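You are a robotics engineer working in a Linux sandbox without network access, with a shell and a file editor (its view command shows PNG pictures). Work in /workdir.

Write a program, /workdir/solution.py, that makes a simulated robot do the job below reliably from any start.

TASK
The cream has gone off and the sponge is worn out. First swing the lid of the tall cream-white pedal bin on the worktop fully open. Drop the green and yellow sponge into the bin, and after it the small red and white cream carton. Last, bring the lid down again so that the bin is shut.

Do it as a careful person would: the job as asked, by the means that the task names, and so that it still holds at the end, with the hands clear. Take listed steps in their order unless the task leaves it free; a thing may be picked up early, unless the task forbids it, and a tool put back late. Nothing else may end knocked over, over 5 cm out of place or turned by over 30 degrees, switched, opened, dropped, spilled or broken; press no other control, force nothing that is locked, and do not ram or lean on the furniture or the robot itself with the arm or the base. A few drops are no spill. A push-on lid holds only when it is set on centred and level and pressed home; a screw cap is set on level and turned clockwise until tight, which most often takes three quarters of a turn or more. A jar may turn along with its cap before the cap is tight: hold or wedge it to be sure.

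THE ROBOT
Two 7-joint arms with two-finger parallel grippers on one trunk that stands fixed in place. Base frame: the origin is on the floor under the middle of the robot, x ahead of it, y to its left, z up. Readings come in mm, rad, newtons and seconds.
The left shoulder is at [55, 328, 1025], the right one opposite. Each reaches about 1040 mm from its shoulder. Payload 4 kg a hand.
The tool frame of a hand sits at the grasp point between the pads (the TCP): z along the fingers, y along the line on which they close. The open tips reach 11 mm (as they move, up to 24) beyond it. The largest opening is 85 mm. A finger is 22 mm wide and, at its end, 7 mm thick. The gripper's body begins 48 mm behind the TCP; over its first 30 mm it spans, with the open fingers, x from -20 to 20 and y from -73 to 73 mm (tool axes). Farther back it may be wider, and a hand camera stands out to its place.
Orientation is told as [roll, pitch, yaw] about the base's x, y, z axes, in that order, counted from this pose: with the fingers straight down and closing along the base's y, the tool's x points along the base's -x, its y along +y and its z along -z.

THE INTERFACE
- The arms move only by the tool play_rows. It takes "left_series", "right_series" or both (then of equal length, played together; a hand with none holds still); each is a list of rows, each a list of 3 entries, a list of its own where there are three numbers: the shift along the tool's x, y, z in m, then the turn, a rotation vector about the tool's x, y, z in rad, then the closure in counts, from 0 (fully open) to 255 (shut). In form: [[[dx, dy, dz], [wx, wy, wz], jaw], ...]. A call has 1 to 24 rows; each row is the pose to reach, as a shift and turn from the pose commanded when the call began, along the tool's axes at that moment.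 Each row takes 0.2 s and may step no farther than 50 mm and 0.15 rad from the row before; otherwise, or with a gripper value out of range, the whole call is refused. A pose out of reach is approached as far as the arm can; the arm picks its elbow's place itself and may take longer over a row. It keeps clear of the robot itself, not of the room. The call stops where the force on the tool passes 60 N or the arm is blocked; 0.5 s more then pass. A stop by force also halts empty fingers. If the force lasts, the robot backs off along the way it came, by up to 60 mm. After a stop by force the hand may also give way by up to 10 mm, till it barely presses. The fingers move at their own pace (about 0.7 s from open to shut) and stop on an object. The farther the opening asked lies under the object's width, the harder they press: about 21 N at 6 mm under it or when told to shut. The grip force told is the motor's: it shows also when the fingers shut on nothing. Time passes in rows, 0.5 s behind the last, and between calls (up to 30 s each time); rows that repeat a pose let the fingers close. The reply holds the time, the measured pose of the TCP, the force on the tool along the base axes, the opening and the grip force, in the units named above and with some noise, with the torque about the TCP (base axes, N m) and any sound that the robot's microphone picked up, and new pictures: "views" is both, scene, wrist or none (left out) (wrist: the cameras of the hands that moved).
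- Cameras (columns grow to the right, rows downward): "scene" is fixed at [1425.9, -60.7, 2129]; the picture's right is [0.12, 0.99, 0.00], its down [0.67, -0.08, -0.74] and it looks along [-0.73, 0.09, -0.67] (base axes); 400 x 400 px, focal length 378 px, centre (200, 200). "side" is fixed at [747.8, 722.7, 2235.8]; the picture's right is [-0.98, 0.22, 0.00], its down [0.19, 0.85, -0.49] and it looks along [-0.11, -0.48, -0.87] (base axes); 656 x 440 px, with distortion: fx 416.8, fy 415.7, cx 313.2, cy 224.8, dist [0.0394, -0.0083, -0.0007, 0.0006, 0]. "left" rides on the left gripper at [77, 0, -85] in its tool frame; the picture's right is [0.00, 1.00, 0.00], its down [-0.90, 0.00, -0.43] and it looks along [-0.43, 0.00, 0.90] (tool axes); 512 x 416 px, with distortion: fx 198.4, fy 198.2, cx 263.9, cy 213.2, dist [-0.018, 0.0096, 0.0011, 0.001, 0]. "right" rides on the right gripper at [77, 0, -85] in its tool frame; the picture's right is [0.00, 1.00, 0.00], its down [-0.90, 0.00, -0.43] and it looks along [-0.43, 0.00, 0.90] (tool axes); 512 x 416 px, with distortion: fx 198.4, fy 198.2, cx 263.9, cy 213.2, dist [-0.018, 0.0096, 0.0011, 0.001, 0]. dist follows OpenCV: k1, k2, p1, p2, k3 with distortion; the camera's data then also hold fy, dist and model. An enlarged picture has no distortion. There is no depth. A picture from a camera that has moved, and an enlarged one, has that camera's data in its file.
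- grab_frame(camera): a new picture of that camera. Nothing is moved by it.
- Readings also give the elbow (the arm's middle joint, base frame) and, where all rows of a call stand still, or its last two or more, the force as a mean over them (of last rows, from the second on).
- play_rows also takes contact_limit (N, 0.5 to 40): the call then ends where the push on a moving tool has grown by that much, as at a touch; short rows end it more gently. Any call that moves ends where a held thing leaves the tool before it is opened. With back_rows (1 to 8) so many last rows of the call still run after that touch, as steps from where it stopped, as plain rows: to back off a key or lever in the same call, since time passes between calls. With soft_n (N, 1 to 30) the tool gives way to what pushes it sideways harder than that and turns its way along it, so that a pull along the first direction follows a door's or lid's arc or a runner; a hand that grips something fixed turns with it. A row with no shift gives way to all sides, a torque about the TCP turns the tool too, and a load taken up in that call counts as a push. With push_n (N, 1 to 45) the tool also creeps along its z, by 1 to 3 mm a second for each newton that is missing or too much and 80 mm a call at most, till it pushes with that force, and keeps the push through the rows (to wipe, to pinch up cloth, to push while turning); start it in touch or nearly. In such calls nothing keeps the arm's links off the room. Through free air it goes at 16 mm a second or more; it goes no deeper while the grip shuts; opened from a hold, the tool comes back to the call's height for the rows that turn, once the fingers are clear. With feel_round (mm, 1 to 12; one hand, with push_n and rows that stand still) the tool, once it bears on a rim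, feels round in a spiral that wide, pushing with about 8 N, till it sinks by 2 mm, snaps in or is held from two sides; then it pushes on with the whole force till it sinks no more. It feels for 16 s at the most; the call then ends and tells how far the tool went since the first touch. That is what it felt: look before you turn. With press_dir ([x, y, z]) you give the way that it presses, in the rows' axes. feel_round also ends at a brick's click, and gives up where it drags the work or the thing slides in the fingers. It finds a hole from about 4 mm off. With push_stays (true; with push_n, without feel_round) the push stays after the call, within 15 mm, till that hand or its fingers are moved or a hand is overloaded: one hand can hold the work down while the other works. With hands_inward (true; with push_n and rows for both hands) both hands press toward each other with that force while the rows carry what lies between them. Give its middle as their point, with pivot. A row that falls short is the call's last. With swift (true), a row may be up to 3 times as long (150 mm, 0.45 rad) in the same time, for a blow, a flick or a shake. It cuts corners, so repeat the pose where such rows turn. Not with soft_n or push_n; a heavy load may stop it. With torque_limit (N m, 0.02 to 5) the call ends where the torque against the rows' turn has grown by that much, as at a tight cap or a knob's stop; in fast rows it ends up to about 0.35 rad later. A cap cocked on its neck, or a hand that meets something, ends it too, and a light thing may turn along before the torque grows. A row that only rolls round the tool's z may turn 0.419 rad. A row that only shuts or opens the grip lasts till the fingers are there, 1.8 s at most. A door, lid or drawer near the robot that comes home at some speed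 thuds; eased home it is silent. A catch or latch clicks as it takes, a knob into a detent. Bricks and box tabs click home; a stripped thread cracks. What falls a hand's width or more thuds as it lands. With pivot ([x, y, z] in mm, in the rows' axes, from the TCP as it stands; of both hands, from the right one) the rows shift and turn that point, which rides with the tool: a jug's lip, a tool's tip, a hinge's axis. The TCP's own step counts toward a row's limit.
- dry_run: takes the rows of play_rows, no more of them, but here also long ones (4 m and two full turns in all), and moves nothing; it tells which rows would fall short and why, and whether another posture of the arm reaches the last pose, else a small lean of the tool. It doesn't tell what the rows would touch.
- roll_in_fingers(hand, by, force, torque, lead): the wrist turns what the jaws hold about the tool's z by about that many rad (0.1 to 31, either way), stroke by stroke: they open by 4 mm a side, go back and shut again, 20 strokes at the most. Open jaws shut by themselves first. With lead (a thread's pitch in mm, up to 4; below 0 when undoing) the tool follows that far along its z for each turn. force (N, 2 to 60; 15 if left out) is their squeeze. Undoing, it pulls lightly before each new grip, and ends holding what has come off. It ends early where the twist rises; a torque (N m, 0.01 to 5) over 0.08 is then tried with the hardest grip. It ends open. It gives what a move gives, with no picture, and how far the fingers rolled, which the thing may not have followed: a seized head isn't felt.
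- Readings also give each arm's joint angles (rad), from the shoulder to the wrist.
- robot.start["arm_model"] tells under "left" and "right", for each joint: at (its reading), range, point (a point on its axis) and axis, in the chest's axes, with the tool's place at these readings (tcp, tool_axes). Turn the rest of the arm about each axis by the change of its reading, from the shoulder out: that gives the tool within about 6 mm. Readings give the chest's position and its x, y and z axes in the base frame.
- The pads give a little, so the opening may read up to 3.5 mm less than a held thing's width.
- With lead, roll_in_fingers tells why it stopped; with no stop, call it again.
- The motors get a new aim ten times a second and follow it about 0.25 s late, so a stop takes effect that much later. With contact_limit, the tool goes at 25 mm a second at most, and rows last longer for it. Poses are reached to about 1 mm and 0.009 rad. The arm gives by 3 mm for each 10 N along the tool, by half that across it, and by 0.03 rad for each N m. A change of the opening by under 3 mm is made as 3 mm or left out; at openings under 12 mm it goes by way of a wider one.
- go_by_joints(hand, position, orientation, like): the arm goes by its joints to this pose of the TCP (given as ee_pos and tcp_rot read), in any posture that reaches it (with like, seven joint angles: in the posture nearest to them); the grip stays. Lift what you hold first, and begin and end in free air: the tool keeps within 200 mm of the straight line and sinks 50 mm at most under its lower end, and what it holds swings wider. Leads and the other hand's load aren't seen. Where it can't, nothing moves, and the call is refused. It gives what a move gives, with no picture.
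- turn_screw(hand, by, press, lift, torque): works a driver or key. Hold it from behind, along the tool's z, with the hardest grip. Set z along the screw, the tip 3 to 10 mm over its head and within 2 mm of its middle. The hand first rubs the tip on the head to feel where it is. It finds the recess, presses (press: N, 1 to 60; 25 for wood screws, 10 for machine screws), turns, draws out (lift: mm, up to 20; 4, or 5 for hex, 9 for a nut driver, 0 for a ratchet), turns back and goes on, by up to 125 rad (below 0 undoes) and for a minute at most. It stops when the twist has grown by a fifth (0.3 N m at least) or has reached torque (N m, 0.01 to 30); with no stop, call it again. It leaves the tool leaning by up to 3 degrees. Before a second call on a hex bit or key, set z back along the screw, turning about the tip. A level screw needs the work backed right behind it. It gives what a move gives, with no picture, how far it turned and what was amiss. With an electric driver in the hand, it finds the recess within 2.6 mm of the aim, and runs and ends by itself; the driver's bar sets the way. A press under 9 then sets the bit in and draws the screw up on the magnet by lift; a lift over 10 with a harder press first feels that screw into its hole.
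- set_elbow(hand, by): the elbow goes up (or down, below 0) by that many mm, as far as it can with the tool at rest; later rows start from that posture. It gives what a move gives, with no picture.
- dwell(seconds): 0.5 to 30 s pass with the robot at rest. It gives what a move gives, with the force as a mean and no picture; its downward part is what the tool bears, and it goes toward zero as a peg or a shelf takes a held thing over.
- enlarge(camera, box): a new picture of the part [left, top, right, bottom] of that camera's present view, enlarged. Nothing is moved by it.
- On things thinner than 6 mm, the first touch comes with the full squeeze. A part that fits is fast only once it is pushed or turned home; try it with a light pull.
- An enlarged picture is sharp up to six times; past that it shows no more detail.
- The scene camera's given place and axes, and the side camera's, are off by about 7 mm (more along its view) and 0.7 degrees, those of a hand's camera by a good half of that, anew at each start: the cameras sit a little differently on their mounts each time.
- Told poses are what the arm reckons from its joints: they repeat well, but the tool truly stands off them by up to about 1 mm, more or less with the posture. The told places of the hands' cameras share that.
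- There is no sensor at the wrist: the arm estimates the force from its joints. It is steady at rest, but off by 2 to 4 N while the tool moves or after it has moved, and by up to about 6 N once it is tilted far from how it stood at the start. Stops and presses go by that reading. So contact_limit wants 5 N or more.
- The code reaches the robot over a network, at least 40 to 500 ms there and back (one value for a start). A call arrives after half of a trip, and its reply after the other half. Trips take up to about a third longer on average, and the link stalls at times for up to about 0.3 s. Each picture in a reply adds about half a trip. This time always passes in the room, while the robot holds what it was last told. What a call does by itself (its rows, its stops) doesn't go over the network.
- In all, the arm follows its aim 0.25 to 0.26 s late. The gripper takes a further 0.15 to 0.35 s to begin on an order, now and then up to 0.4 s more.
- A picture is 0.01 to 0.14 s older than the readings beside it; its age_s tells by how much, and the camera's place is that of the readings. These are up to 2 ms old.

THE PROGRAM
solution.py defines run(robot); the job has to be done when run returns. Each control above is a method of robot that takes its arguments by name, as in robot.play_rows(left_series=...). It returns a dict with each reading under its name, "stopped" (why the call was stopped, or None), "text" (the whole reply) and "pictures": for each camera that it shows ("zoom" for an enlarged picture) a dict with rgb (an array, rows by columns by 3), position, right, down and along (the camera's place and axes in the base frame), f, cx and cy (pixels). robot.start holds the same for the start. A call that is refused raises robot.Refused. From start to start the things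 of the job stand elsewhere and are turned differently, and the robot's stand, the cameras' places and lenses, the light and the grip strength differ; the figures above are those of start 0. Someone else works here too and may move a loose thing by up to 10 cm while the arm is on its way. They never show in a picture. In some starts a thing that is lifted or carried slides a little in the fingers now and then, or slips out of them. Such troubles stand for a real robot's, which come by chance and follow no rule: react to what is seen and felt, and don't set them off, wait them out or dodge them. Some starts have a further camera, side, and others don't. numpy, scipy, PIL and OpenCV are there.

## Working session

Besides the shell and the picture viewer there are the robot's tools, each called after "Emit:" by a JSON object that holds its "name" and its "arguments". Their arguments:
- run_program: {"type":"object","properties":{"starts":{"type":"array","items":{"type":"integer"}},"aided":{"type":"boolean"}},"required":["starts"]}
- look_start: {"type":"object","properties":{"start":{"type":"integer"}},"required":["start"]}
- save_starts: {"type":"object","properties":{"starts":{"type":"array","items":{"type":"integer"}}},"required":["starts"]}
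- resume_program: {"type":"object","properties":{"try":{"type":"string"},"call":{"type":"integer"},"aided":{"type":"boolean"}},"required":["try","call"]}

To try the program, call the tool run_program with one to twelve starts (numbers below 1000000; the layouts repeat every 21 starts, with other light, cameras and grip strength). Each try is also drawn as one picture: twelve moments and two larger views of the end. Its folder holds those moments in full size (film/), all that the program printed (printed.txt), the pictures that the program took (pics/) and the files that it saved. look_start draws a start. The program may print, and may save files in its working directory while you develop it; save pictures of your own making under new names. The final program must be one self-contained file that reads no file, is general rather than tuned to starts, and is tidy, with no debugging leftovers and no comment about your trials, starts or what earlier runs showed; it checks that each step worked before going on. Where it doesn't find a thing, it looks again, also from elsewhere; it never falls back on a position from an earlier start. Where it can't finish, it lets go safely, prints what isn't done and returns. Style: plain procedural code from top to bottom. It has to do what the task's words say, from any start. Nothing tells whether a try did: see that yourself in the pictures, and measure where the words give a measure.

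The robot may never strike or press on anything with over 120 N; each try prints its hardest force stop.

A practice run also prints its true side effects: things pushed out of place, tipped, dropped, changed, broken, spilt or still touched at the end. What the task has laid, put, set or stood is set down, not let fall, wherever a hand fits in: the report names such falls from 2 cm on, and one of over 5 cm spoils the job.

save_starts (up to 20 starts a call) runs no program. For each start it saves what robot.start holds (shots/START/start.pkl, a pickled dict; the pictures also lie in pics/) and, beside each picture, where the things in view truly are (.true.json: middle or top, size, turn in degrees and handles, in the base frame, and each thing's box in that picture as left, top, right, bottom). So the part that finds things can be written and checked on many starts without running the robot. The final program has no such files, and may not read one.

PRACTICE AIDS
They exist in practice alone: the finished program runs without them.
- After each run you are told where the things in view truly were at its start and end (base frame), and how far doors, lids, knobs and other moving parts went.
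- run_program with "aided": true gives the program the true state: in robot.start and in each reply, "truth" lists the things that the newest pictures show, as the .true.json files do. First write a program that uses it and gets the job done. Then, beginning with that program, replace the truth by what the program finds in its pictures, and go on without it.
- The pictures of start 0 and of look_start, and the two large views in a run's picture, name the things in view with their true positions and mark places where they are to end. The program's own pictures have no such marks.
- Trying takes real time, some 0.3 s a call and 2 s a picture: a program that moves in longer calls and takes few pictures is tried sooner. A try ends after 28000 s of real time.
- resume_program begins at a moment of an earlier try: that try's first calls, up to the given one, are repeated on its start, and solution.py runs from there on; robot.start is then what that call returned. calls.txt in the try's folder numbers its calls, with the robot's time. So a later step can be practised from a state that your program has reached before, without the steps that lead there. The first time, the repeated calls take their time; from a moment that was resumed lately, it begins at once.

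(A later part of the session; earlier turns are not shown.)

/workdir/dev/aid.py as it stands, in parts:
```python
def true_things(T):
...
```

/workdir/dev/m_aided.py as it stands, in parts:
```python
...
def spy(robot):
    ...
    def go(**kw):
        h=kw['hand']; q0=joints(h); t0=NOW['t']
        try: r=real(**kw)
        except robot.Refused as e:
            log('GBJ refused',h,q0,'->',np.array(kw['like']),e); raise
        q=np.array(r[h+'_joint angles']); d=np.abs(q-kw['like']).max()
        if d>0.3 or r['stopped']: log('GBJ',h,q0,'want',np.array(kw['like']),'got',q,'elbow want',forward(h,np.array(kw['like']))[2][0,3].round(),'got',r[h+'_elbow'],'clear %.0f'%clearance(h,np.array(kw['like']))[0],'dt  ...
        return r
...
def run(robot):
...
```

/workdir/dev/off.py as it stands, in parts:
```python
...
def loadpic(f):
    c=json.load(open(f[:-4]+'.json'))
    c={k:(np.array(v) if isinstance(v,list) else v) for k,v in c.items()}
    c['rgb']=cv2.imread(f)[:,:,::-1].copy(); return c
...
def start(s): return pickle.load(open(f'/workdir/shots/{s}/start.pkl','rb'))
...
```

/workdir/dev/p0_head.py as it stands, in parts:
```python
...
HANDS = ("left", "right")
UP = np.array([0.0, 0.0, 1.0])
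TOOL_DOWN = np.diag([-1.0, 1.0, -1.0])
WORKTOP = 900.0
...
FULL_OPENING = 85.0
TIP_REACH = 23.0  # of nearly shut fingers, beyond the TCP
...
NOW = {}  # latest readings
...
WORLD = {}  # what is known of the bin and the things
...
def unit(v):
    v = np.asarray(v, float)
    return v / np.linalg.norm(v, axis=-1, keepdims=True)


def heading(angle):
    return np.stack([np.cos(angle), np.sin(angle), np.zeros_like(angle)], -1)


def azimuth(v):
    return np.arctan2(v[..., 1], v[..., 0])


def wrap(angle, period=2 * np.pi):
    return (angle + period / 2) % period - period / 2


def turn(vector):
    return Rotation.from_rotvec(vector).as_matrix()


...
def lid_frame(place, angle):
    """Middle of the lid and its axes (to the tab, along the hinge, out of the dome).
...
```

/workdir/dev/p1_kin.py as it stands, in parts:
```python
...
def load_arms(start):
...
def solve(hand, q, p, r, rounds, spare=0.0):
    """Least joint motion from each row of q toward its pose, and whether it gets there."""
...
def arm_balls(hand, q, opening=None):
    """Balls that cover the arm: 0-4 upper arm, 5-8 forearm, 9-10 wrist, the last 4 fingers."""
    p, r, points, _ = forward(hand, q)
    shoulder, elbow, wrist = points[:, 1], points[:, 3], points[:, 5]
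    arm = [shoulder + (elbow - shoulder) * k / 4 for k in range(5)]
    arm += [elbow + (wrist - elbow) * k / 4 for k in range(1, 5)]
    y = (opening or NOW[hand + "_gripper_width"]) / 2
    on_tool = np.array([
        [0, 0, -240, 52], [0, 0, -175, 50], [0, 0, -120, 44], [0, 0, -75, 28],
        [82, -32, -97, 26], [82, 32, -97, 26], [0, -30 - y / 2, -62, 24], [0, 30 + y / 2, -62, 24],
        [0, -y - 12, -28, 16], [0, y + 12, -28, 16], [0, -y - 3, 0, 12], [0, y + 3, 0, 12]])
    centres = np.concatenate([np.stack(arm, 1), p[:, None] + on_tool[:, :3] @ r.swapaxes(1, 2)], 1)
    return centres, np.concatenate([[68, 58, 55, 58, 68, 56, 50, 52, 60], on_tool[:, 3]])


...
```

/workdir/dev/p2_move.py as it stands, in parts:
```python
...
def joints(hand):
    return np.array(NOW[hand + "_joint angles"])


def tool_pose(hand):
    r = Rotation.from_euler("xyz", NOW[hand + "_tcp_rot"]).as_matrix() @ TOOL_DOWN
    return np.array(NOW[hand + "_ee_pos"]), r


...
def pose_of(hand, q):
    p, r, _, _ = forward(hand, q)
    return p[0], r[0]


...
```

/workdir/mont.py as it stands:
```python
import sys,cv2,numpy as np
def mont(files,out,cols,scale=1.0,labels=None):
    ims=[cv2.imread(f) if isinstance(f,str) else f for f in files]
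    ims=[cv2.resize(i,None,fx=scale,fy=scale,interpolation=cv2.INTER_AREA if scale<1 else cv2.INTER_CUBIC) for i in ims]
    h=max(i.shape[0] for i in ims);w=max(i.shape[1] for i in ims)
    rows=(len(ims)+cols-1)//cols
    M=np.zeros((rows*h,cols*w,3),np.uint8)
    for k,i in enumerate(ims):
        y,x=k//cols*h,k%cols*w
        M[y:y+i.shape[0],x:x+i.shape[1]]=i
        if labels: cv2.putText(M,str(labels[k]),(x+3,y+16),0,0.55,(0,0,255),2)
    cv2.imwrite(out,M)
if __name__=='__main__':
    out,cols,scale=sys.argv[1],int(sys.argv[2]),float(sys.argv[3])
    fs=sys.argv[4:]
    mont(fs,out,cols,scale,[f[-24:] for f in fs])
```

```bash
cd /workdir; grep -A14 -E "^hover right" runs/008_start32/log.txt | cut -c1-250 | head -24; grep -h -E "GBJ|fail|MOVED|cams|thud" runs/008_*/log.txt | cut -c1-230 | grep -v ^drop; python3 - <<'E'
import json
S=json.load(open('/workdir/runs/008_start32/shots.json'))
for i,s in enumerate(S):
    c=s['T']['single cream carton']; print(i,s['tag'],s['cam'],c['centre'] if 'carton' in s['tag'] or 'slip' in s['tag'] else '',end='; ')
print(S[-8]['T']['single cream carton'])
E
ls runs/008_start32/pics | head -8
```

```text
hover right 120.8 [ 571.9 -384.6 1112.9] [ 0.07  0.38  0.49  1.24 -0.42  1.45  1.14] F [-0.3, 0.5, 1.3] w 85.2 0.0 None []
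down True right 126.0 [ 592.3 -366.4 1001.4] [ 0.09  0.47  0.43  1.45 -0.45  1.16  1.19] F [0.0, 0.5, 1.7] w 85.2 0.0 None []
grip right 128.1 [ 592.2 -367.  1001.5] [ 0.09  0.47  0.43  1.45 -0.45  1.16  1.19] F [0.0, 0.5, 1.8] w 55.2 42.3 None []
lift False right 129.7 [ 593.2 -365.3 1052.6] [ 0.1   0.43  0.47  1.35 -0.44  1.28  1.15] F [1.9, -0.7, 1.3] w 44.7 0.2 stopped in row 4 (right hand): the held thing left the tool; the commanded pose is now the measured one ['stopped in row 4 (right 
carried True right 135.5 [ 607.7   45.3 1365.6] [ 0.6   0.22  0.    1.07  0.01  0.8  -0.01] F [-0.3, -0.7, 2.3] w 0.0 34.7 None ['heard: thud']
drop right 138.1 [ 606.9   46.  1366.9] [ 0.61  0.22  0.    1.07  0.01  0.8  -0.01] F [0.3, -0.8, 1.3] w 85.2 0.1 None []
left {'side': 1, 'swing': array([0.  , 0.35]), 'tilt': np.float64(0.0)} [ 0.68 -0.05  0.04  0.91  0.65  1.22 -0.58]
pre left 149.6 [ 525.5  204.4 1545.5] [ 0.46 -0.04 -0.15  0.9   0.62  1.21 -0.57] F [-1.4, -1.3, 0.7] w 25.5 0.1 None []
in True left 153.5 [ 591.8  206.4 1521.1] [ 0.41  0.04 -0.09  0.91  0.56  1.08 -0.55] F [-2.0, -0.4, 1.8] w 25.5 0.0 None []
arc True left 163.3 [ 597.3  -79.1 1282.5] [ 1.01  0.48 -0.11  1.46  1.76  1.22 -0.51] F [-1.2, 0.3, 3.4] w 26.1 0.8 None []
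end True left 166.5 [ 598.2  -81.5 1251.1] [ 1.01  0.51 -0.09  1.54  1.82  1.21 -0.51] F [-1.4, 0.5, 2.7] w 25.5 0.0 None ['heard: thud']
out True left 169.1 [ 528.2  -83.8 1250.8] [ 1.12  0.45 -0.13  1.64  1.77  1.34 -0.53] F [-0.2, 0.9, 3.0] w 25.5 0.1 None []
lid -0.0 [630.    61.    -1.53]
cams ['scene', 'right', 'left', 'side']
cams ['scene', 'right', 'left', 'side']
cams ['scene', 'right', 'left', 'side']
cams ['scene', 'right', 'left', 'side']
carried True right 135.5 [ 607.7   45.3 1365.6] [ 0.6   0.22  0.    1.07  0.01  0.8  -0.01] F [-0.3, -0.7, 2.3] w 0.0 34.7 None ['heard: thud']
end True left 166.5 [ 598.2  -81.5 1251.1] [ 1.01  0.51 -0.09  1.54  1.82  1.21 -0.51] F [-1.4, 0.5, 2.7] w 25.5 0.0 None ['heard: thud']
cams ['scene', 'right', 'left', 'side']
cams ['scene', 'right', 'left', 'side']
0 raised scene ; 1 raised left ; 2 raised right ; 3 survey left ; 4 survey_zoom left ; 5 survey right ; 6 survey_zoom right ; 7 prefork1 left ; 8 postfork1 left ; 9 opened scene ; 10 opened left ; 11 opened right ; 12 sponge_hover left ; 13 sponge_hover_zoom left ; 14 sponge_near left ; 15 sponge_at left ; 16 sponge_over left ; 17 sponge_dropped left ; 18 carton_hover right [593.0, -366.0, 966.0]; 19 carton_hover_zoom right [593.0, -366.0, 966.0]; 20 carton_near right [593.0, -366.0, 966.0]; 21 carton_at right [593.0, -366.0, 966.0]; 22 carton_over right [621.0, -15.0, 994.0]; 23 carton_dropped right [621.0, -15.0, 994.0]; 24 survey_open left ; 25 survey_open_zoom left ; 26 prefork0 left ; 27 postfork0 left ; 28 end scene ; 29 end left ; 30 end right ; {'name': 'single cream carton', 'centre': [621.0, -15.0, 994.0], 'size': [57.0, 57.0, 133.0], 'yaw': 149.0, 'tilt': 180, 'foot_top_z': [927.0, 1060.0]}
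000_left.json
000_left.png
000_right.json
000_right.png
000_scene.json
000_scene.png
000_side.json
000_side.png
```

```bash
cd /workdir/runs/008_start32; ls film; ls pics | grep png | tr '\n' ' '; sed -n 58,72p calls.txt | tr '\n' ';'; python3 ../../mont.py /tmp/m.png 3 1 pics/020_right.png pics/021_right.png pics/022_right.png pics/023_right.png pics/024_right.png film/0[789]*.png 2>&1 | tail -1
```

```text
00_0s.png
01_11s.png
02_26s.png
03_46s.png
04_57s.png
05_76s.png
06_85s.png
07_106s.png
08_121s.png
09_144s.png
10_163s.png
11_180s.png
000_left.png 000_right.png 000_scene.png 000_side.png 004_scene.png 005_left.png 006_right.png 014_left.png 015_zoom.png 025_right.png 026_zoom.png 036_left.png 045_left.png 050_scene.png 051_left.png 052_right.png 055_left.png 056_zoom.png 058_left.png 061_left.png 067_left.png 069_left.png 077_right.png 078_zoom.png 080_right.png 082_right.png 088_right.png 090_right.png 094_left.png 095_zoom.png 098_left.png 106_left.png 112_scene.png 113_left.png 114_right.png 58 120.8 s play_rows;59 121.0 s grab_frame;60 121.2 s enlarge;61 122.4 s play_rows;62 122.5 s grab_frame;63 126.0 s play_rows;64 126.1 s grab_frame;65 128.1 s play_rows;66 129.7 s play_rows;67 135.5 s play_rows;68 135.6 s grab_frame;69 138.1 s play_rows;70 138.1 s grab_frame;71 141.1 s go_by_joints;72 143.6 s play_rows;
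```

```bash
cd /workdir/runs/008_start32; python3 ../../mont.py /tmp/m.png 3 0.9 pics/077_right.png pics/078_zoom.png pics/080_right.png pics/082_right.png pics/088_right.png pics/090_right.png
```

```text
(no output)
```

View /tmp/m.png

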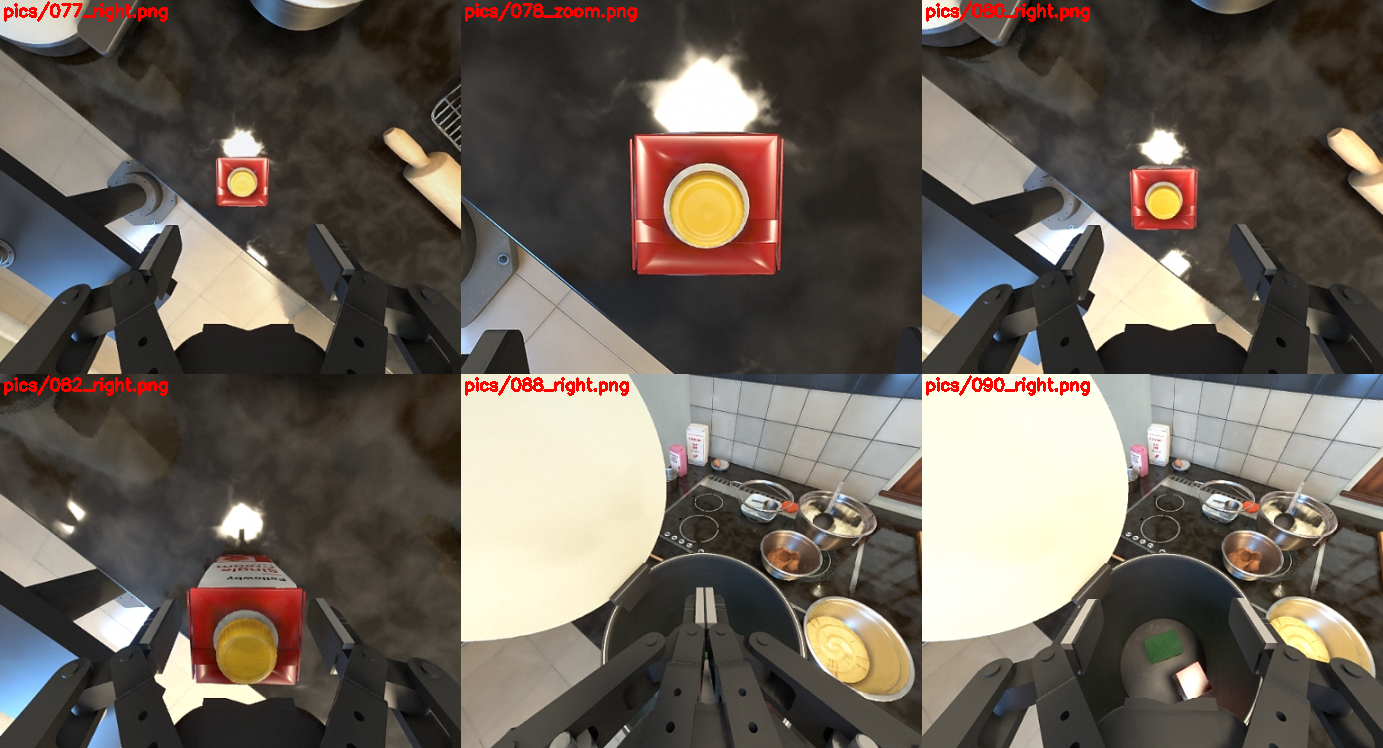

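```bash
cd /workdir/dev; cat >> off.py <<'E'
def shots(run):
    S=json.load(open(run+'/shots.json'))
    F=[f for f in sorted(glob.glob(run+'/pics/*.png')) if not os.path.basename(f).startswith('000_')]
    assert len(F)>=len(S),(run,len(F),len(S))
    for s,f in zip(S,F): s['file']=f; s['start']=int(run.split('start')[-1]); s['run']=os.path.basename(run)
    return S
def allshots(pat='/workdir/runs/0*'):
    return [shots(r) for r in sorted(glob.glob(pat)) if os.path.exists(r+'/shots.json')]
E
python3 - <<'E'
import off,subprocess
A=off.allshots()
print(len(A))
F=[s['file'] for S in A for s in S if s['tag']=='survey_zoom']
print(len(F))
subprocess.run(['python3','../mont.py','/tmp/m.png','4','0.72']+F[::2][:12])
import json;print(json.load(open(F[0][:-4]+'.json')))
E
```

```text
17
34
{'position': [487.2, 308.8, 1470.7], 'right': [-0.6853, -0.7283, -0.0001], 'down': [-0.5811, 0.5469, -0.6027], 'along': [0.4389, -0.413, -0.798], 'f': 457.4, 'cx': 258.7, 'cy': 402.5, 'age_s': 0.113}
```

View /tmp/m.png

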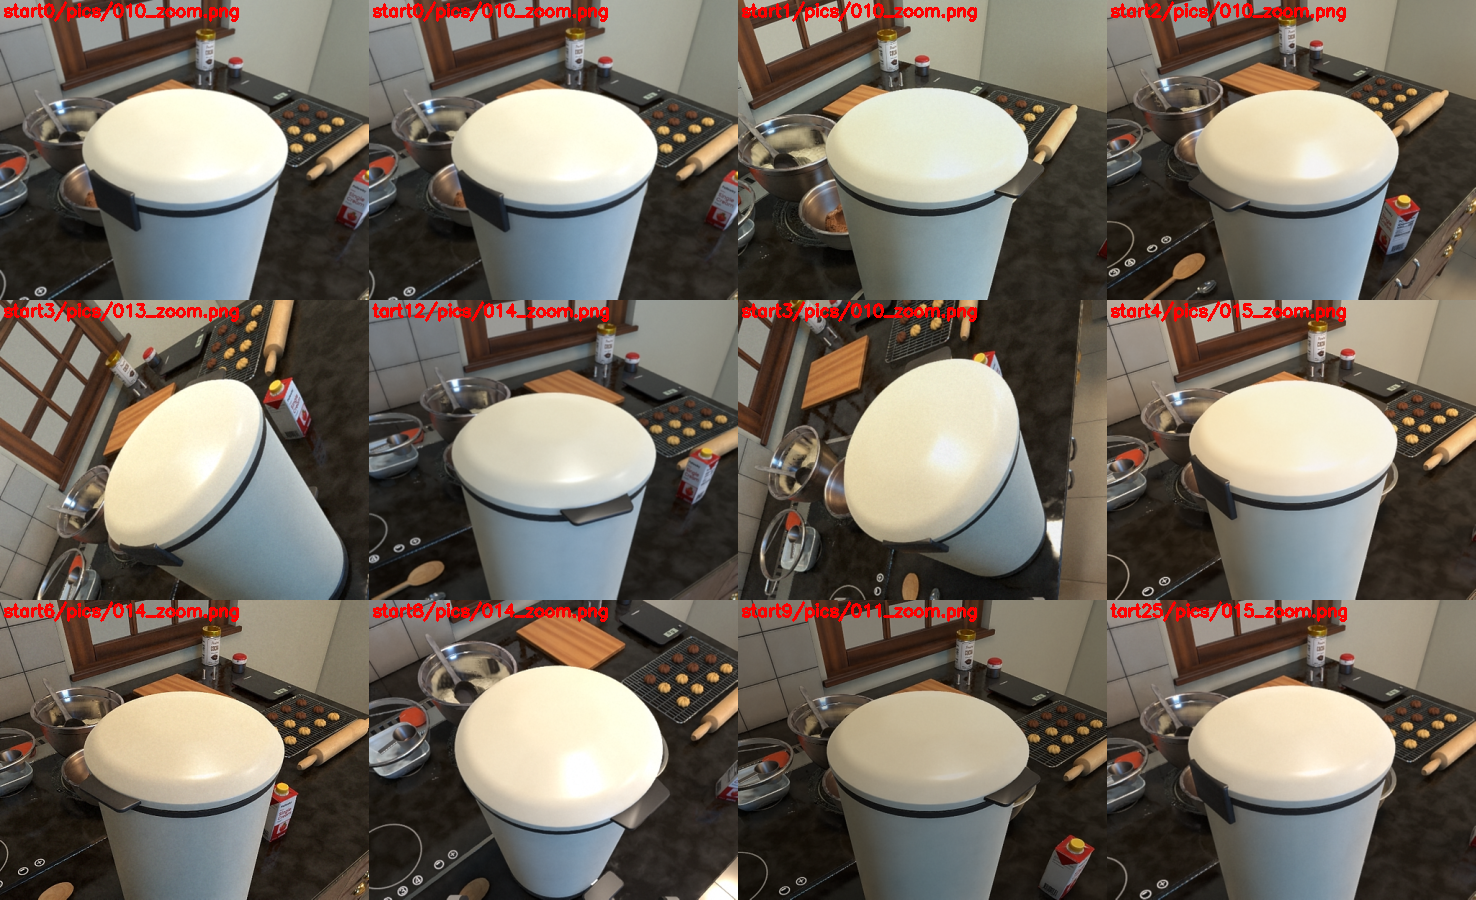

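```bash
cd /workdir/dev; cat > p4_see.py <<'E'
# ---------------------------------------------------------------- pictures

def block(xs, ys, zs):
    return np.array(list(itertools.product(xs, ys, zs)), float)


def rings(profile, count=48):
    """Points on a body of revolution, from its (radius, height) pairs."""
    circle = heading(np.linspace(0, 2 * np.pi, count, endpoint=False))
    return np.vstack([radius * circle + height * UP for radius, height in profile])


def project(view, points):
    """Pixels and depths of points in a view."""
    seen = (points - view["position"]) @ view["axes"]
    return view["centre"] + view["focus"] * seen[..., :2] / np.maximum(seen[..., 2:], 1), seen[..., 2]


def silhouette(view, points):
    """The points that bound a convex body in a view, in order round it, and their pixels."""
    pixels, depth = project(view, points)
    ahead = np.flatnonzero(depth > 10)
    if len(ahead) >= 3:
        ahead = ahead[cv2.convexHull(pixels[ahead].astype("f4"), returnPoints=False)[:, 0]]
    return points[ahead], pixels[ahead]


def paint(image, view, points, value):
    pixels = silhouette(view, points)[1]
    if len(pixels) >= 3:
        cv2.fillConvexPoly(image, np.round(pixels * 8).astype("i4"), value, shift=3)


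def robot_mask(view):
    """1 where a view shows the room, 0 where the robot's arms may be in the way."""
    mask = np.ones(view["rgb"].shape[:2], "f4")
    ball = rings([(np.cos(a), np.sin(a)) for a in np.linspace(-1.3, 1.3, 5)], 10)
    for hand in HANDS:
        centres, radii = arm_balls(hand, joints(hand))
        balls = centres[0][:, None] + radii[:, None, None] * ball
        if view["name"] != hand:
            for k in range(len(balls)):
                paint(mask, view, balls[k:k + 2 if k < 12 else k + 1].reshape(-1, 3), 0)
            continue
        p, r = tool_pose(hand)
        y = NOW[hand + "_gripper_width"] / 2
        tip = TIP_REACH + 3 - 12 * (2 * y / FULL_OPENING) ** 2
        for side in (1, -1):
            pad = block((-13, 13), (side * (y - 3), side * (y + 11)), (-25, tip))
            links = np.vstack([block((-20, 20), (side * (y - 3), side * (y + 30)), [tip - 42]),
                               block((-25, 30), (0, side * 75), [-64])])
            for part in (pad, links):
                paint(mask, view, p + part @ r.T, 0)
        paint(mask, view, p + block((-38, 40), (-45, 45), (-90, -56)) @ r.T, 0)
    return mask


def make_view(name, picture):
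    """A picture freed of distortion, with its camera, its brightness and the robot's mask."""
    rgb = np.ascontiguousarray(picture["rgb"]).astype("u1")
    focus = np.array([picture["f"], picture.get("fy", picture["f"])])
    centre = np.array([picture["cx"], picture["cy"]]) - 0.5
    if picture.get("dist") is not None:
        matrix = np.vstack([np.column_stack([np.diag(focus), centre]), UP])
        rgb = cv2.undistort(rgb, matrix, np.array(picture["dist"], float))
    view = {"name": name, "position": np.array(picture["position"]), "focus": focus,
            "axes": np.column_stack([picture[key] for key in ("right", "down", "along")]),
            "centre": centre, "rgb": rgb, "lid": WORLD["lid"],
            "grey": cv2.GaussianBlur(rgb.astype("f4").mean(2), (0, 0), 0.7)}
    view["free"] = robot_mask(view) * cv2.erode((rgb.max(2) > 0).astype("f4"), np.ones((3, 3)))
    return view


def sample(image, pixels):
    return map_coordinates(image, [pixels[..., 1], pixels[..., 0]], order=1)


# ---------------------------------------------------------------- finding the bin

G = dict(rb=126, zb=925, r=123, rd=125, z0=1236, z1=1245, l0=-3, l1=5, lr=124, l2=12, l3=18, l4=24, l5=30,
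         t0=118, t1=147, w0=40, w1=36, tz0=-0.5, tz1=4.5, h0=-122, h1=-133, hw=35, hz0=1215, hz1=1255)


def bin_parts(place, angle, eye):
    """The bin as convex parts (points, is it cream?), from the hindmost to the foremost."""
    g = G
    foot, axes = np.array([place[0], place[1], 0]), lid_frame(place, 0.0)[1]
    middle, lid_axes = lid_frame(place, angle)
    body = [(foot + rings([(g['rb'], WORKTOP), (g['rb'], g['zb'])]), False),
            (foot + rings([(g['r'], g['zb']), (g['r'], g['z0'])]), True),
            (foot + rings([(g['rd'], g['z0']), (g['rd'], g['z1'])]), False)]
    dome = rings([(g['lr'], g['l0']), (g['lr'], g['l1']), (120, g['l2']), (110, g['l3']), (90, g['l4']), (50, g['l5'])])
    tab = np.vstack([block([g['t0']], (-g['w0'], g['w0']), (g['tz0'], g['tz1'])), block([g['t1']], (-g['w1'], g['w1']), (g['tz0'], g['tz1']))])
    hinge = block((g['h0'], g['h1']), (-g['hw'], g['hw']), (g['hz0'], g['hz1']))
    lid = [(middle + dome @ lid_axes.T, True), (middle + tab @ lid_axes.T, False)]
    if (eye - middle) @ lid_axes[:, 0] < 100 and (eye - middle) @ lid_axes[:, 2] > 0:
        lid.reverse()
    parts = body + lid if (eye - middle) @ lid_axes[:, 2] > 0 else lid + body
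    hinge_in_front = (eye - foot) @ axes[:, 0] < -100 or (eye - middle) @ lid_axes[:, 2] < 0
    parts.insert(len(parts) if hinge_in_front else 0, (foot + hinge @ axes.T, False))
    return parts


def outline(view, parts):
    """Points where cream meets something else in a view, and the way to the cream (pixels)."""
    hulls = [silhouette(view, points) + (cream,) for points, cream in parts]
    hulls = [hull for hull in hulls if len(hull[0]) >= 3]
    points, inward, owner = [np.zeros((0, 3))], [np.zeros((0, 2))], []
    for k, (corners, pixels, _) in enumerate(hulls):
        sides = np.roll(corners, -1, 0) - corners
        run = np.append(0, np.cumsum(np.linalg.norm(sides, axis=1)))
        share, side = np.modf(np.interp(np.arange(2, run[-1], 6), run, np.arange(len(run))))
        side = side.astype(int)
        points.append(corners[side] + share[:, None] * sides[side])
        inward.append(unit((np.roll(pixels, -1, 0) - pixels)[side] @ [[0, 1], [-1, 0]]))
        owner += [k] * len(side)
    points, inward, owner = np.vstack(points), np.vstack(inward), np.array(owner, int)
    pixels, depth = project(view, points)
    probes = pixels + np.array([1, -1])[:, None, None] * inward * 2 * view["focus"] / depth[:, None]
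    front = np.full((2, len(points)), -1)
    for k, (_, corners, _) in enumerate(hulls):
        normals = (np.roll(corners, -1, 0) - corners) @ [[0, 1], [-1, 0]]
        front[(probes @ normals.T >= (corners * normals).sum(1)).all(-1)] = k
    inside, outside = np.array([hull[2] for hull in hulls] + [False])[front]
    keep = (front[0] == owner) & (front[1] < owner) & (inside != outside)
    return points[keep], np.where(inside[:, None], inward, -inward)[keep]
E
cat > vis.py <<'E'
import time,sys,json,pickle,os
for f in ('p0_head','p1_kin','p2_move','p3_plan','p4_see','aid'): exec(open('/workdir/dev/'+f+'.py').read())
import off
np.set_printoptions(precision=2,suppress=True,linewidth=200)
_st={}
def setup(s):
    n=s['start']; key=n if n<40 else n%21
    if key not in _st: _st[key]=off.start(key)
    load_arms(_st[key])
    for h in HANDS:
        NOW[h+'_joint angles']=s['q'][h]; NOW[h+'_gripper_width']=s['w'][h]
        p,R=pose_of(h,np.array(s['q'][h])); NOW[h+'_ee_pos']=p; NOW[h+'_tcp_rot']=Rotation.from_matrix(R@TOOL_DOWN).as_euler('xyz')
    W=true_things(s['T']); WORLD.update(bin=W['bin'],lid=W['lid']); return W
def view_of(s):
    W=setup(s); v=make_view(s['cam'],off.loadpic(s['file'])); v['W']=W; v['tag']=s['tag']; v['run']=s['run']; return v
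def draw(v,place=None,angle=None,sc=1,mask=True):
    im=v['rgb'][:,:,::-1].copy()
    if mask: im[v['free']<0.5]=im[v['free']<0.5]//2+np.uint8([90,0,0])
    im=cv2.resize(im,None,fx=sc,fy=sc,interpolation=cv2.INTER_CUBIC)
    if place is not None:
        P,N=outline(v,bin_parts(place,angle,v['position'])); px=project(v,P)[0]
        for a,n in zip((px+.5)*sc-.5,N):
            if np.abs(a).max()<5000:
                cv2.line(im,tuple(np.round(a).astype(int)),tuple(np.round(a+4*n).astype(int)),(0,200,0),1); cv2.circle(im,tuple(np.round(a).astype(int)),1,(0,0,255),-1)
    cv2.putText(im,v.get('run','')+' '+v.get('tag','')+' '+v['name'],(2,12),0,.45,(255,0,255),1)
    return im
def sheet(ims,cols,f='/tmp/m.png',size=(512,416)):
    out=[]
    for im in ims:
        k=min(size[0]/im.shape[1],size[1]/im.shape[0]); im=cv2.resize(im,None,fx=k,fy=k,interpolation=cv2.INTER_AREA)
        c=np.zeros((size[1],size[0],3),'u1'); c[:im.shape[0],:im.shape[1]]=im[:size[1],:size[0]]; out.append(c)
    while len(out)%cols: out.append(out[0]*0)
    cv2.imwrite(f,np.vstack([np.hstack(out[i:i+cols]) for i in range(0,len(out),cols)]))
E
cat > v1.py <<'E'
exec(open('vis.py').read())
S=off.shots('/workdir/runs/008_start25')
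ims=[]
for s in S:
    if s['tag'] in('survey_zoom','prefork1','postfork1','survey_open_zoom','prefork0','sponge_over','carton_dropped') or (s['tag'],s['cam'])==('opened','scene'):
        v=view_of(s); ims.append(draw(v,v['W']['bin'],v['W']['lid']))
sheet(ims,3)
E
python3 v1.py
```

```text
(no output)
```

View /tmp/m.png

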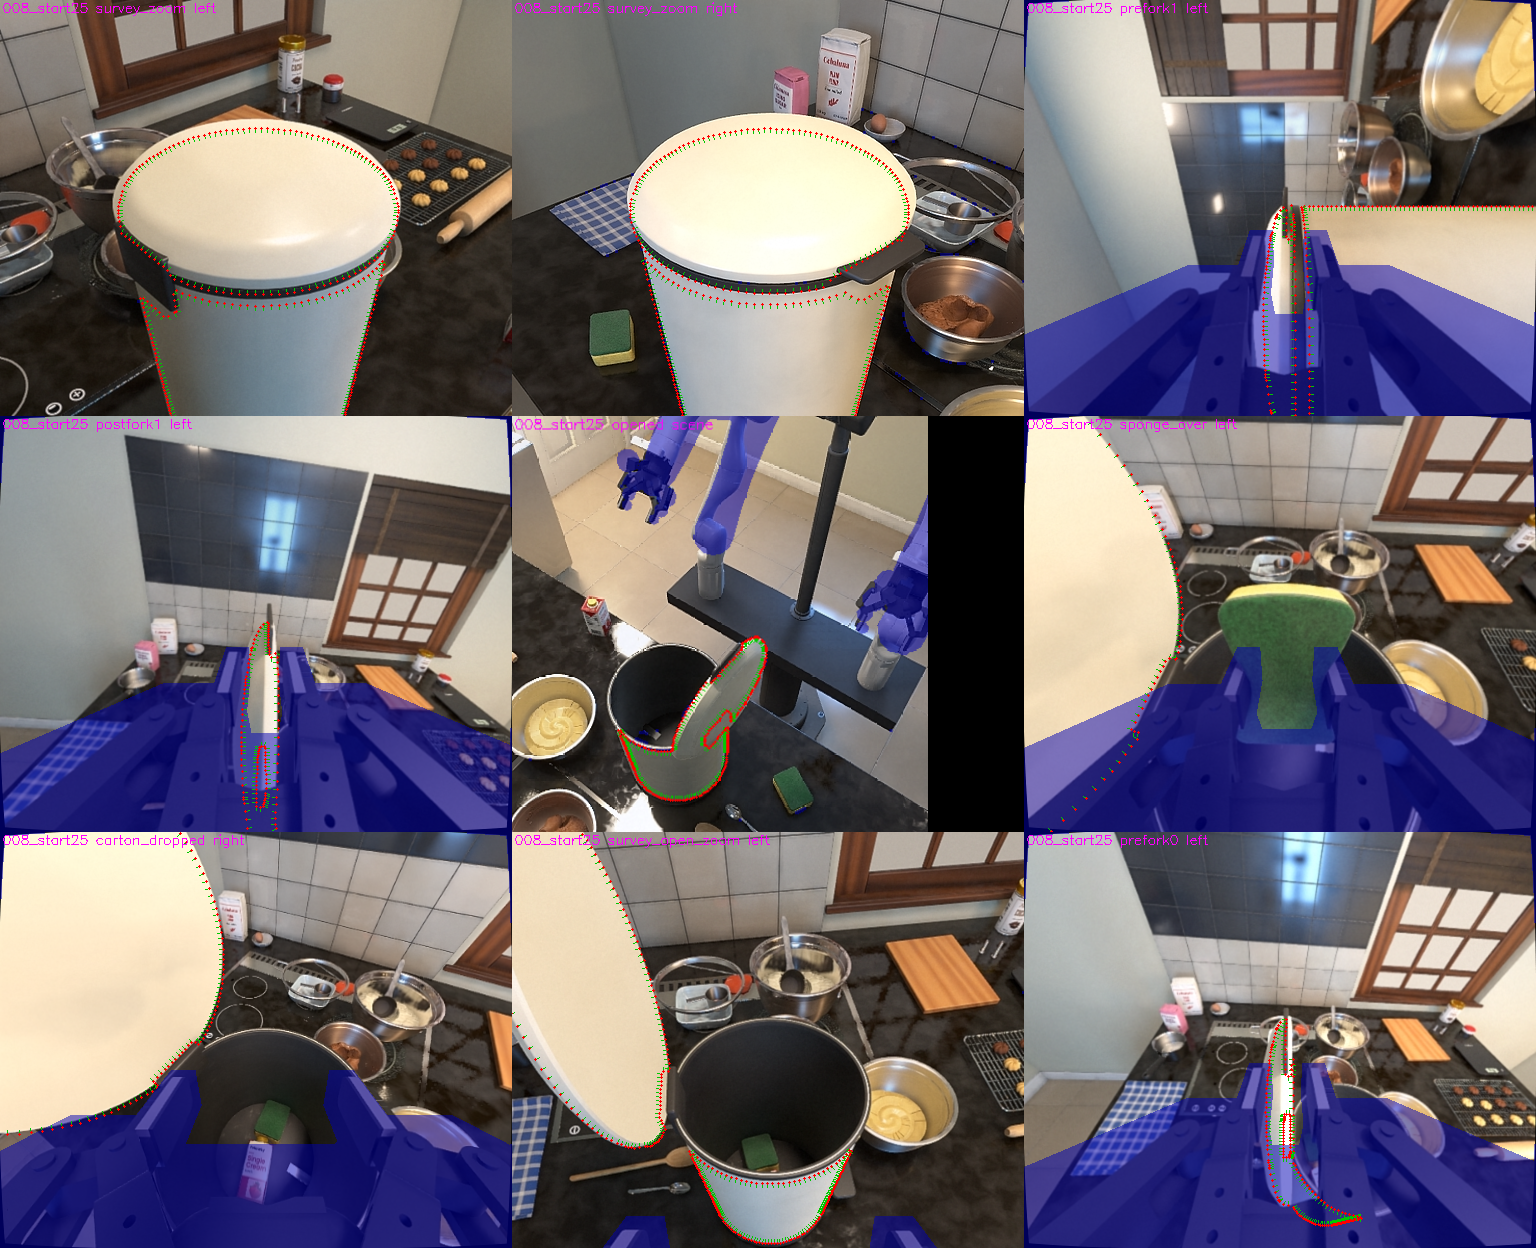

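```bash
cd /workdir/dev; python3 - <<'E'
s=open('p4_see.py').read()
a=s.index('def bin_parts(')
s=s[:a]+'''def bin_parts(place, angle, eye):
    """The bin as convex parts (points, cream?, on the lid?), from hindmost to foremost."""
    g = G
    foot, axes = np.array([place[0], place[1], 0]), lid_frame(place, 0.0)[1]
    middle, lid_axes = lid_frame(place, angle)
    body = [(foot + rings([(g['rb'], WORKTOP), (g['rb'], g['zb'])]), False, False),
            (foot + rings([(g['r'], g['zb']), (g['r'], g['z0'])]), True, False),
            (foot + rings([(g['rd'], g['z0']), (g['rd'], g['z1'])]), False, False)]
    dome = rings([(g['lr'], g['l0']), (g['lr'], g['l1']), (120, g['l2']), (110, g['l3']), (90, g['l4']), (50, g['l5'])])
    tab = np.vstack([block([g['t0']], (-g['w0'], g['w0']), (g['tz0'], g['tz1'])), block([g['t1']], (-g['w1'], g['w1']), (g['tz0'], g['tz1']))])
    hinge = block((g['h0'], g['h1']), (-g['hw'], g['hw']), (g['hz0'], g['hz1']))
    lid = [(middle + dome @ lid_axes.T, True, True), (middle + tab @ lid_axes.T, False, True)]
    radial, _, normal = (eye - middle) @ lid_axes
    if radial < -50 and normal > 0:
        lid.reverse()
    parts = body + lid if normal > 0 else lid + body
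    if (eye - foot) @ axes[:, 0] < 50 and angle < 0.2:
        parts.append((foot + hinge @ axes.T, False, False))
    return parts


def outline(view, parts):
    """Points where cream meets something else, the way to the cream, and their parts' marks."""
    hulls = [silhouette(view, points) + tuple(marks) for points, *marks in parts]
    hulls = [hull for hull in hulls if len(hull[0]) >= 3]
    points, inward, owner = [np.zeros((0, 3))], [np.zeros((0, 2))], []
    for k, (corners, pixels, _, _) in enumerate(hulls):
        sides = np.roll(corners, -1, 0) - corners
        run = np.append(0, np.cumsum(np.linalg.norm(sides, axis=1)))
        share, side = np.modf(np.interp(np.arange(2, run[-1], 5), run, np.arange(len(run))))
        side = side.astype(int)
        points.append(corners[side] + share[:, None] * sides[side])
        inward.append(unit((np.roll(pixels, -1, 0) - pixels)[side] @ [[0, 1], [-1, 0]]))
        owner += [k] * len(side)
    points, inward, owner = np.vstack(points), np.vstack(inward), np.array(owner, int)
    pixels, depth = project(view, points)
    probes = pixels + np.array([1, -1])[:, None, None] * inward * view["focus"] / depth[:, None]
    front = np.full((2, len(points)), -1)
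    for k, (_, corners, _, _) in enumerate(hulls):
        normals = (np.roll(corners, -1, 0) - corners) @ [[0, 1], [-1, 0]]
        front[(probes @ normals.T >= (corners * normals).sum(1)).all(-1)] = k
    cream, on_lid = np.array([hull[2:] for hull in hulls] + [(False, False)]).T
    keep = (front[0] == owner) & (front[1] < owner) & (cream[front[0]] != cream[front[1]])
    toward = np.where(cream[owner, None], inward, -inward)
    return points[keep], toward[keep], on_lid[owner[keep]]


def match_edges(view, points, toward, reach):
    """How far (mm) beside each visible outline point the clearest edge lies; nan for none."""
    pixels, depth = project(view, points)
    scale = view["focus"][0] / depth
    span = np.maximum(reach * scale, 2.5)
    places = np.linspace(-1, 1, 41)
    line = pixels[:, None] + (places * span[:, None])[..., None] * toward[:, None]
    nudge = toward[:, None] * np.maximum(0.7, span / 20)[:, None, None]
    light, dark = sample(view["grey"], line + nudge), sample(view["grey"], line - nudge)
    free = np.minimum(sample(view["free"], line + 2 * nudge), sample(view["free"], line - 2 * nudge))
    step = (light - dark) * (free > 0.99)
    peak = (step * (1 - 0.5 * places ** 2))[:, 1:-1].argmax(1) + 1
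    before, top, after = (step[np.arange(len(step)), peak + k] for k in (-1, 0, 1))
    found = (top > 6) & (top >= before) & (top >= after)
    between = (after - before) / np.maximum(2 * (2 * top - before - after), 1e-6)
    offset = (places[peak] + between / 20) * span / scale
    return np.where(found, offset, np.nan), free[:, 20] > 0.99


def remount(view, fix):
    """A view whose camera is shifted and turned a little on its mount."""
    return dict(view, position=view["position"] + view["axes"] @ fix[:3],
                axes=view["axes"] @ turn(fix[3:]))


def fit_bin(views, place, angle, reaches=(22, 22, 14, 14, 9, 6, 4, 3, 3)):
    """Fit the bin's place and its lid's angle to the edges in views.

    The cameras' errors on their mounts are fitted along. Also returns for each view the share
    of the outline that the picture bears out.
    """
    names = sorted({view["name"] for view in views})
    spread = [50, 50, 0.3, 0.03 if angle > 0.1 else 1e-4]
    for name in names:
        spread += MOUNT_ERROR[name in HANDS]
    spread = np.array(spread)
    first = np.append(place, [angle] + [0] * 6 * len(names))
    guess = first.copy()
    for reach in reaches:
        normal, right, shares = np.diag(spread ** -2), (first - guess) / spread ** 2, []
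        DBG = []
        for view in views:
            k = 4 + 6 * names.index(view["name"])
            view = remount(view, guess[k:k + 6])
            moving = abs(view["lid"] - angle) < 0.2
            parts = bin_parts(guess[:3], guess[3] if moving else view["lid"], view["position"])
            points, toward, on_lid = outline(view, parts)
            offset, visible = match_edges(view, points, toward, reach)
            shares.append(((np.abs(offset[visible]) < 2.5).sum(), visible.sum()))
            good = ~np.isnan(offset)
            points, toward, on_lid, offset = points[good], toward[good], on_lid[good], offset[good]
            DBG.append((view, points, toward, offset))
            sight = points - view["position"]
            across = toward @ view["axes"][:, :2].T
            across -= np.outer((across * sight).sum(1) / (sight @ view["axes"][:, 2]), view["axes"][:, 2])
            middle, axes = lid_frame(guess[:3], 0.0)
            rows = np.zeros((len(points), len(guess)))
            rows[:, :2] = across[:, :2]
            rows[:, 2] = np.cross(points - middle, across)[:, 2]
            rows[:, 3] = moving * on_lid * (np.cross(across, points - middle + 125 * axes[:, 0]) @ axes[:, 1])
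            rows[:, k:k + 6] = -np.hstack([across @ view["axes"], np.cross(sight, across) @ view["axes"]])
            noise = NOISE * np.hypot(0.7, 0.6 * (sight @ view["axes"][:, 2]) / view["focus"][0])
            weight = 1 / noise ** 2 / (1 + (offset / (0.4 * reach)) ** 2)
            normal += rows.T @ (rows * weight[:, None])
            right += rows.T @ (offset * weight)
        guess += np.linalg.solve(normal, right)
    LAST.update(dbg=DBG, fix={n: guess[4 + 6 * i:10 + 6 * i] for i, n in enumerate(names)}, sd=np.sqrt(np.diag(np.linalg.inv(normal)))[:4])
    return guess[:3], guess[3], np.array(shares)


NOISE = 3
LAST = {}
MOUNT_ERROR = ([4.5, 4.5, 8, 0.008, 0.008, 0.008], [2.5, 2.5, 3, 0.0045, 0.0045, 0.0045])
'''
s=s.replace('''            pad = block((-13, 13), (side * (y - 3), side * (y + 11)), (-25, tip))
            links = np.vstack([block((-20, 20), (side * (y - 3), side * (y + 30)), [tip - 42]),
                               block((-25, 30), (0, side * 75), [-64])])
''','''            pad = block((-12, 12), (side * (y - 3), side * (y + 10)), (tip - 45, tip))
            links = np.vstack([block((-18, 18), (side * (y - 1), side * (y + 27)), [tip - 48]),
                               block((-20, 20), (0, side * (48 + y / 2)), [-66])])
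''').replace("block((-38, 40), (-45, 45), (-90, -56))","block((-30, 30), (-36, 36), (-90, -56))")
s=s.replace('''robot_mask(view) * cv2.erode((rgb.max(2) > 0).astype("f4"), np.ones((3, 3)))''','''robot_mask(view) * inside''')
s=s.replace('''    if picture.get("dist") is not None:
        matrix = np.vstack([np.column_stack([np.diag(focus), centre]), UP])
        rgb = cv2.undistort(rgb, matrix, np.array(picture["dist"], float))
''','''    inside = np.ones(rgb.shape[:2], "f4")
    if picture.get("dist") is not None:
        matrix = np.vstack([np.column_stack([np.diag(focus), centre]), UP])
        rgb, inside = (cv2.undistort(image, matrix, np.array(picture["dist"], float))
                       for image in (rgb, inside))
''')
open('p4_see.py','w').write(s)
s=open('vis.py').read()
s=s.replace("P,N=outline","P,N,_=outline")
open('vis.py','w').write(s)
E
cat > v2.py <<'E'
exec(open('vis.py').read())
A=off.allshots('/workdir/runs/00[78]*')
rows=[];errs=[]
for S in A:
    V=[view_of(s) for s in S if s['tag'] in('survey_zoom','survey')]
    W=V[0]['W']; t=time.time()
    pl,an,sh=fit_bin(V,W['bin']+[8,-8,.06],0.0)
    e=pl-W['bin']; errs.append(e)
    print(V[0]['run'],e[:2],'%.1f'%np.degrees(wrap(e[2])),(sh[:,0]/sh[:,1]),LAST['sd'][:2],'%.2fs'%(time.time()-t),LAST['fix']['left']*[1,1,1,1e3,1e3,1e3])
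    for v,P,N,o in LAST['dbg']:
        if v['tag']!='survey_zoom': v['tag']='wide'
        mid,ax=lid_frame(pl,0.0); L=(P-mid*[1,1,0])@ax; near=((P-mid)[:,:2]@unit((v['position']-mid)[:2]))/np.hypot(L[:,0],L[:,1])
        for l,oo,nr,n in zip(L,o,near,N): rows.append((v['tag'],round(np.hypot(l[0],l[1]),0),l[2],l[0],l[1],nr,oo))
import collections
D=collections.defaultdict(list)
for tag,r,z,x,y,nr,o in rows:
    key=None
    for nm,zz in (('zb',G['zb']),('z0',G['z0']),('l0',1249+G['l0']),('l1',1249+G['l1']),('l2',1249+G['l2']),('l3',1249+G['l3']),('l4',1249+G['l4']),('l5',1249+G['l5'])):
        if abs(z-zz)<0.2 and r<125: key=nm+('_near' if nr>.6 else '_side' if nr>-.4 else '_far')
    if key is None and 930<z<1230 and abs(r-G['r'])<1.1: key='side_hi' if z>1080 else 'side_lo'
    if key: D[key,tag].append(o)
for k in sorted(D): print(k,len(D[k]),'%.2f %.2f'%(np.median(D[k]),np.median(np.abs(D[k]-np.median(D[k])))),end=' | ')
E
python3 v2.py
```

```text
007_start12 [-1.01  1.01] 0.8 [0.55 0.57 0.51 0.6 ] [2.1  2.08] 0.38s [ 0.68 -1.39  1.69 -1.96  2.29 -0.6 ]
007_start3 [ 2.09 -0.37] 1.3 [0.63 0.67 0.63 0.69] [2.04 1.99] 0.37s [ 0.1  -1.39 -6.74  4.94  5.36 -2.08]
007_start4 [-1.67  0.91] 2.1 [0.58 0.7  0.67 0.67] [2.06 2.09] 0.30s [ -0.01   4.31   6.92 -12.98  -0.92   0.86]
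007_start6 [-0.37 -3.05] -3.0 [0.67 0.75 0.49 0.64] [2.06 2.1 ] 0.20s [ 2.91 -0.91 -2.16 -4.04  1.68  4.1 ]
007_start8 [ 1.5  -2.73] -0.3 [0.64 0.63 0.62 0.64] [2.03 1.99] 0.19s [-2.16  2.33  5.39 -5.49 -0.94 -0.72]
007_start9 [ 0.1  -2.65] 1.7 [0.65 0.71 0.61 0.62] [2.04 1.99] 0.19s [-2.6  -2.21  1.43 -2.86 -5.83  0.11]
008_start25 [-1.64 -0.46] 2.3 [0.52 0.68 0.63 0.74] [2.05 2.08] 0.20s [ 1.23  1.36  5.9  -7.77  4.11 -0.73]
008_start28 [-0.34  1.52] -1.3 [0.62 0.68 0.58 0.6 ] [2.07 2.1 ] 0.20s [-0.17  1.79 -1.19 -8.64 -0.47  0.43]
008_start31 [ 0.3  -2.59] -1.9 [0.63 0.71 0.59 0.72] [2.05 2.09] 0.19s [ 1.76 -0.26 -3.04 -5.3   2.3   1.91]
008_start32 [-1.25 -0.97] 1.9 [0.51 0.64 0.62 0.69] [2.06 2.1 ] 0.31s [ 0.89 -2.72  2.74  2.75  4.04 -0.91]
008_start35 [1.54 0.74] 2.3 [0.63 0.73 0.62 0.65] [2.06 2.1 ] 0.31s [ 0.88 -0.37 -1.05 -1.9   2.42 -0.05]
008_start38 [-3.44 -0.33] 2.5 [0.64 0.72 0.63 0.63] [2.07 2.08] 0.32s [ 1.23  0.19  1.81 -5.39  5.23 -1.62]
('l0_near', 'survey_zoom') 602 -0.73 0.20 | ('l0_near', 'wide') 458 -0.88 0.24 | ('l0_side', 'survey_zoom') 118 -1.05 0.26 | ('l0_side', 'wide') 69 -0.96 0.41 | ('l1_side', 'survey_zoom') 240 -0.88 0.23 | ('l1_side', 'wide') 210 -0.83 0.29 | ('l2_far', 'survey_zoom') 193 0.50 0.45 | ('l2_far', 'wide') 182 0.25 0.46 | ('l2_side', 'survey_zoom') 183 0.60 0.63 | ('l2_side', 'wide') 190 0.62 0.65 | ('l3_far', 'survey_zoom') 727 -0.30 0.18 | ('l3_far', 'wide') 630 -0.52 0.33 | ('side_hi', 'survey_zoom') 829 0.44 0.16 | ('side_hi', 'wide') 920 0.12 0.27 | ('side_lo', 'survey_zoom') 906 0.20 0.18 | ('side_lo', 'wide') 1203 -0.12 0.32 | ('zb_near', 'survey_zoom') 119 -0.05 0.19 | ('zb_near', 'wide') 471 -1.30 0.85 | ('zb_side', 'survey_zoom') 13 0.01 0.13 | ('zb_side', 'wide') 231 -0.56 0.45 | 
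```

```bash
cd /workdir/dev; cat > v3.py <<'E'
exec(open('vis.py').read())
S=off.shots('/workdir/runs/008_start25')
V=[view_of(s) for s in S if s['tag'] in('survey_zoom','survey')]
W=V[0]['W']; pl,an,sh=fit_bin(V,W['bin'],0.0); pl[2]=W['bin'][2]
ims=[]
def warp(v,P):
    px=project(v,P)[0].astype('f4'); return cv2.remap(v['rgb'][:,:,::-1].copy(),px[...,0],px[...,1],cv2.INTER_CUBIC)
def grid(im,rows,cols):
    for val,y in rows: cv2.line(im,(0,y),(im.shape[1],y),(0,255,0),1); cv2.putText(im,str(val),(0,y-2),0,.4,(0,0,255))
    for val,x in cols: cv2.line(im,(x,0),(x,im.shape[0]),(0,255,0),1); cv2.putText(im,str(val),(x+2,12),0,.4,(0,0,255))
    return im
mid,ax=lid_frame(pl,0.0); foot=mid*[1,1,0]
L=remount(V[1],LAST['fix']['left']); R=remount(V[3],LAST['fix']['right'])
b=azimuth(R['position']-foot); Z,A=np.meshgrid(np.arange(1270,1220,-1/8),b+np.linspace(-.5,.5,512),indexing='ij')
ims.append(grid(warp(R,foot+124*heading(A)+Z[...,None]*UP),[(z,(1270-z)*8) for z in range(1265,1220,-5)],[]))
X,Y=np.meshgrid(np.arange(165,95,-1/5),np.arange(-51,51,1/5),indexing='ij')
ims.append(grid(warp(R,foot+np.stack([X,Y,X*0+1253.5],-1)@ax.T),[(z,(165-z)*5) for z in range(160,95,-10)],[(y,(y+51)*5) for y in range(-40,41,20)]))
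Z,Y=np.meshgrid(np.arange(1275,1195,-1/5),np.arange(-51,51,1/5),indexing='ij')
ims.append(grid(warp(L,foot+np.stack([Z*0-132,Y,Z],-1)@ax.T),[(z,(1275-z)*5) for z in range(1270,1195,-10)],[(y,(y+51)*5) for y in range(-40,41,20)]))
ims.append(draw(L,pl,0.,3)[540:1040,280:900]); ims.append(draw(R,pl,0.,3)[560:1000,850:1390])
v=view_of([s for s in S if s['tag']=='prefork1'][0]); ims.append(draw(remount(v,LAST['fix']['left']),pl,0.,3)[450:1000,480:1150])
sheet(ims,3)
E
python3 v3.py
```

```text
(no output)
```

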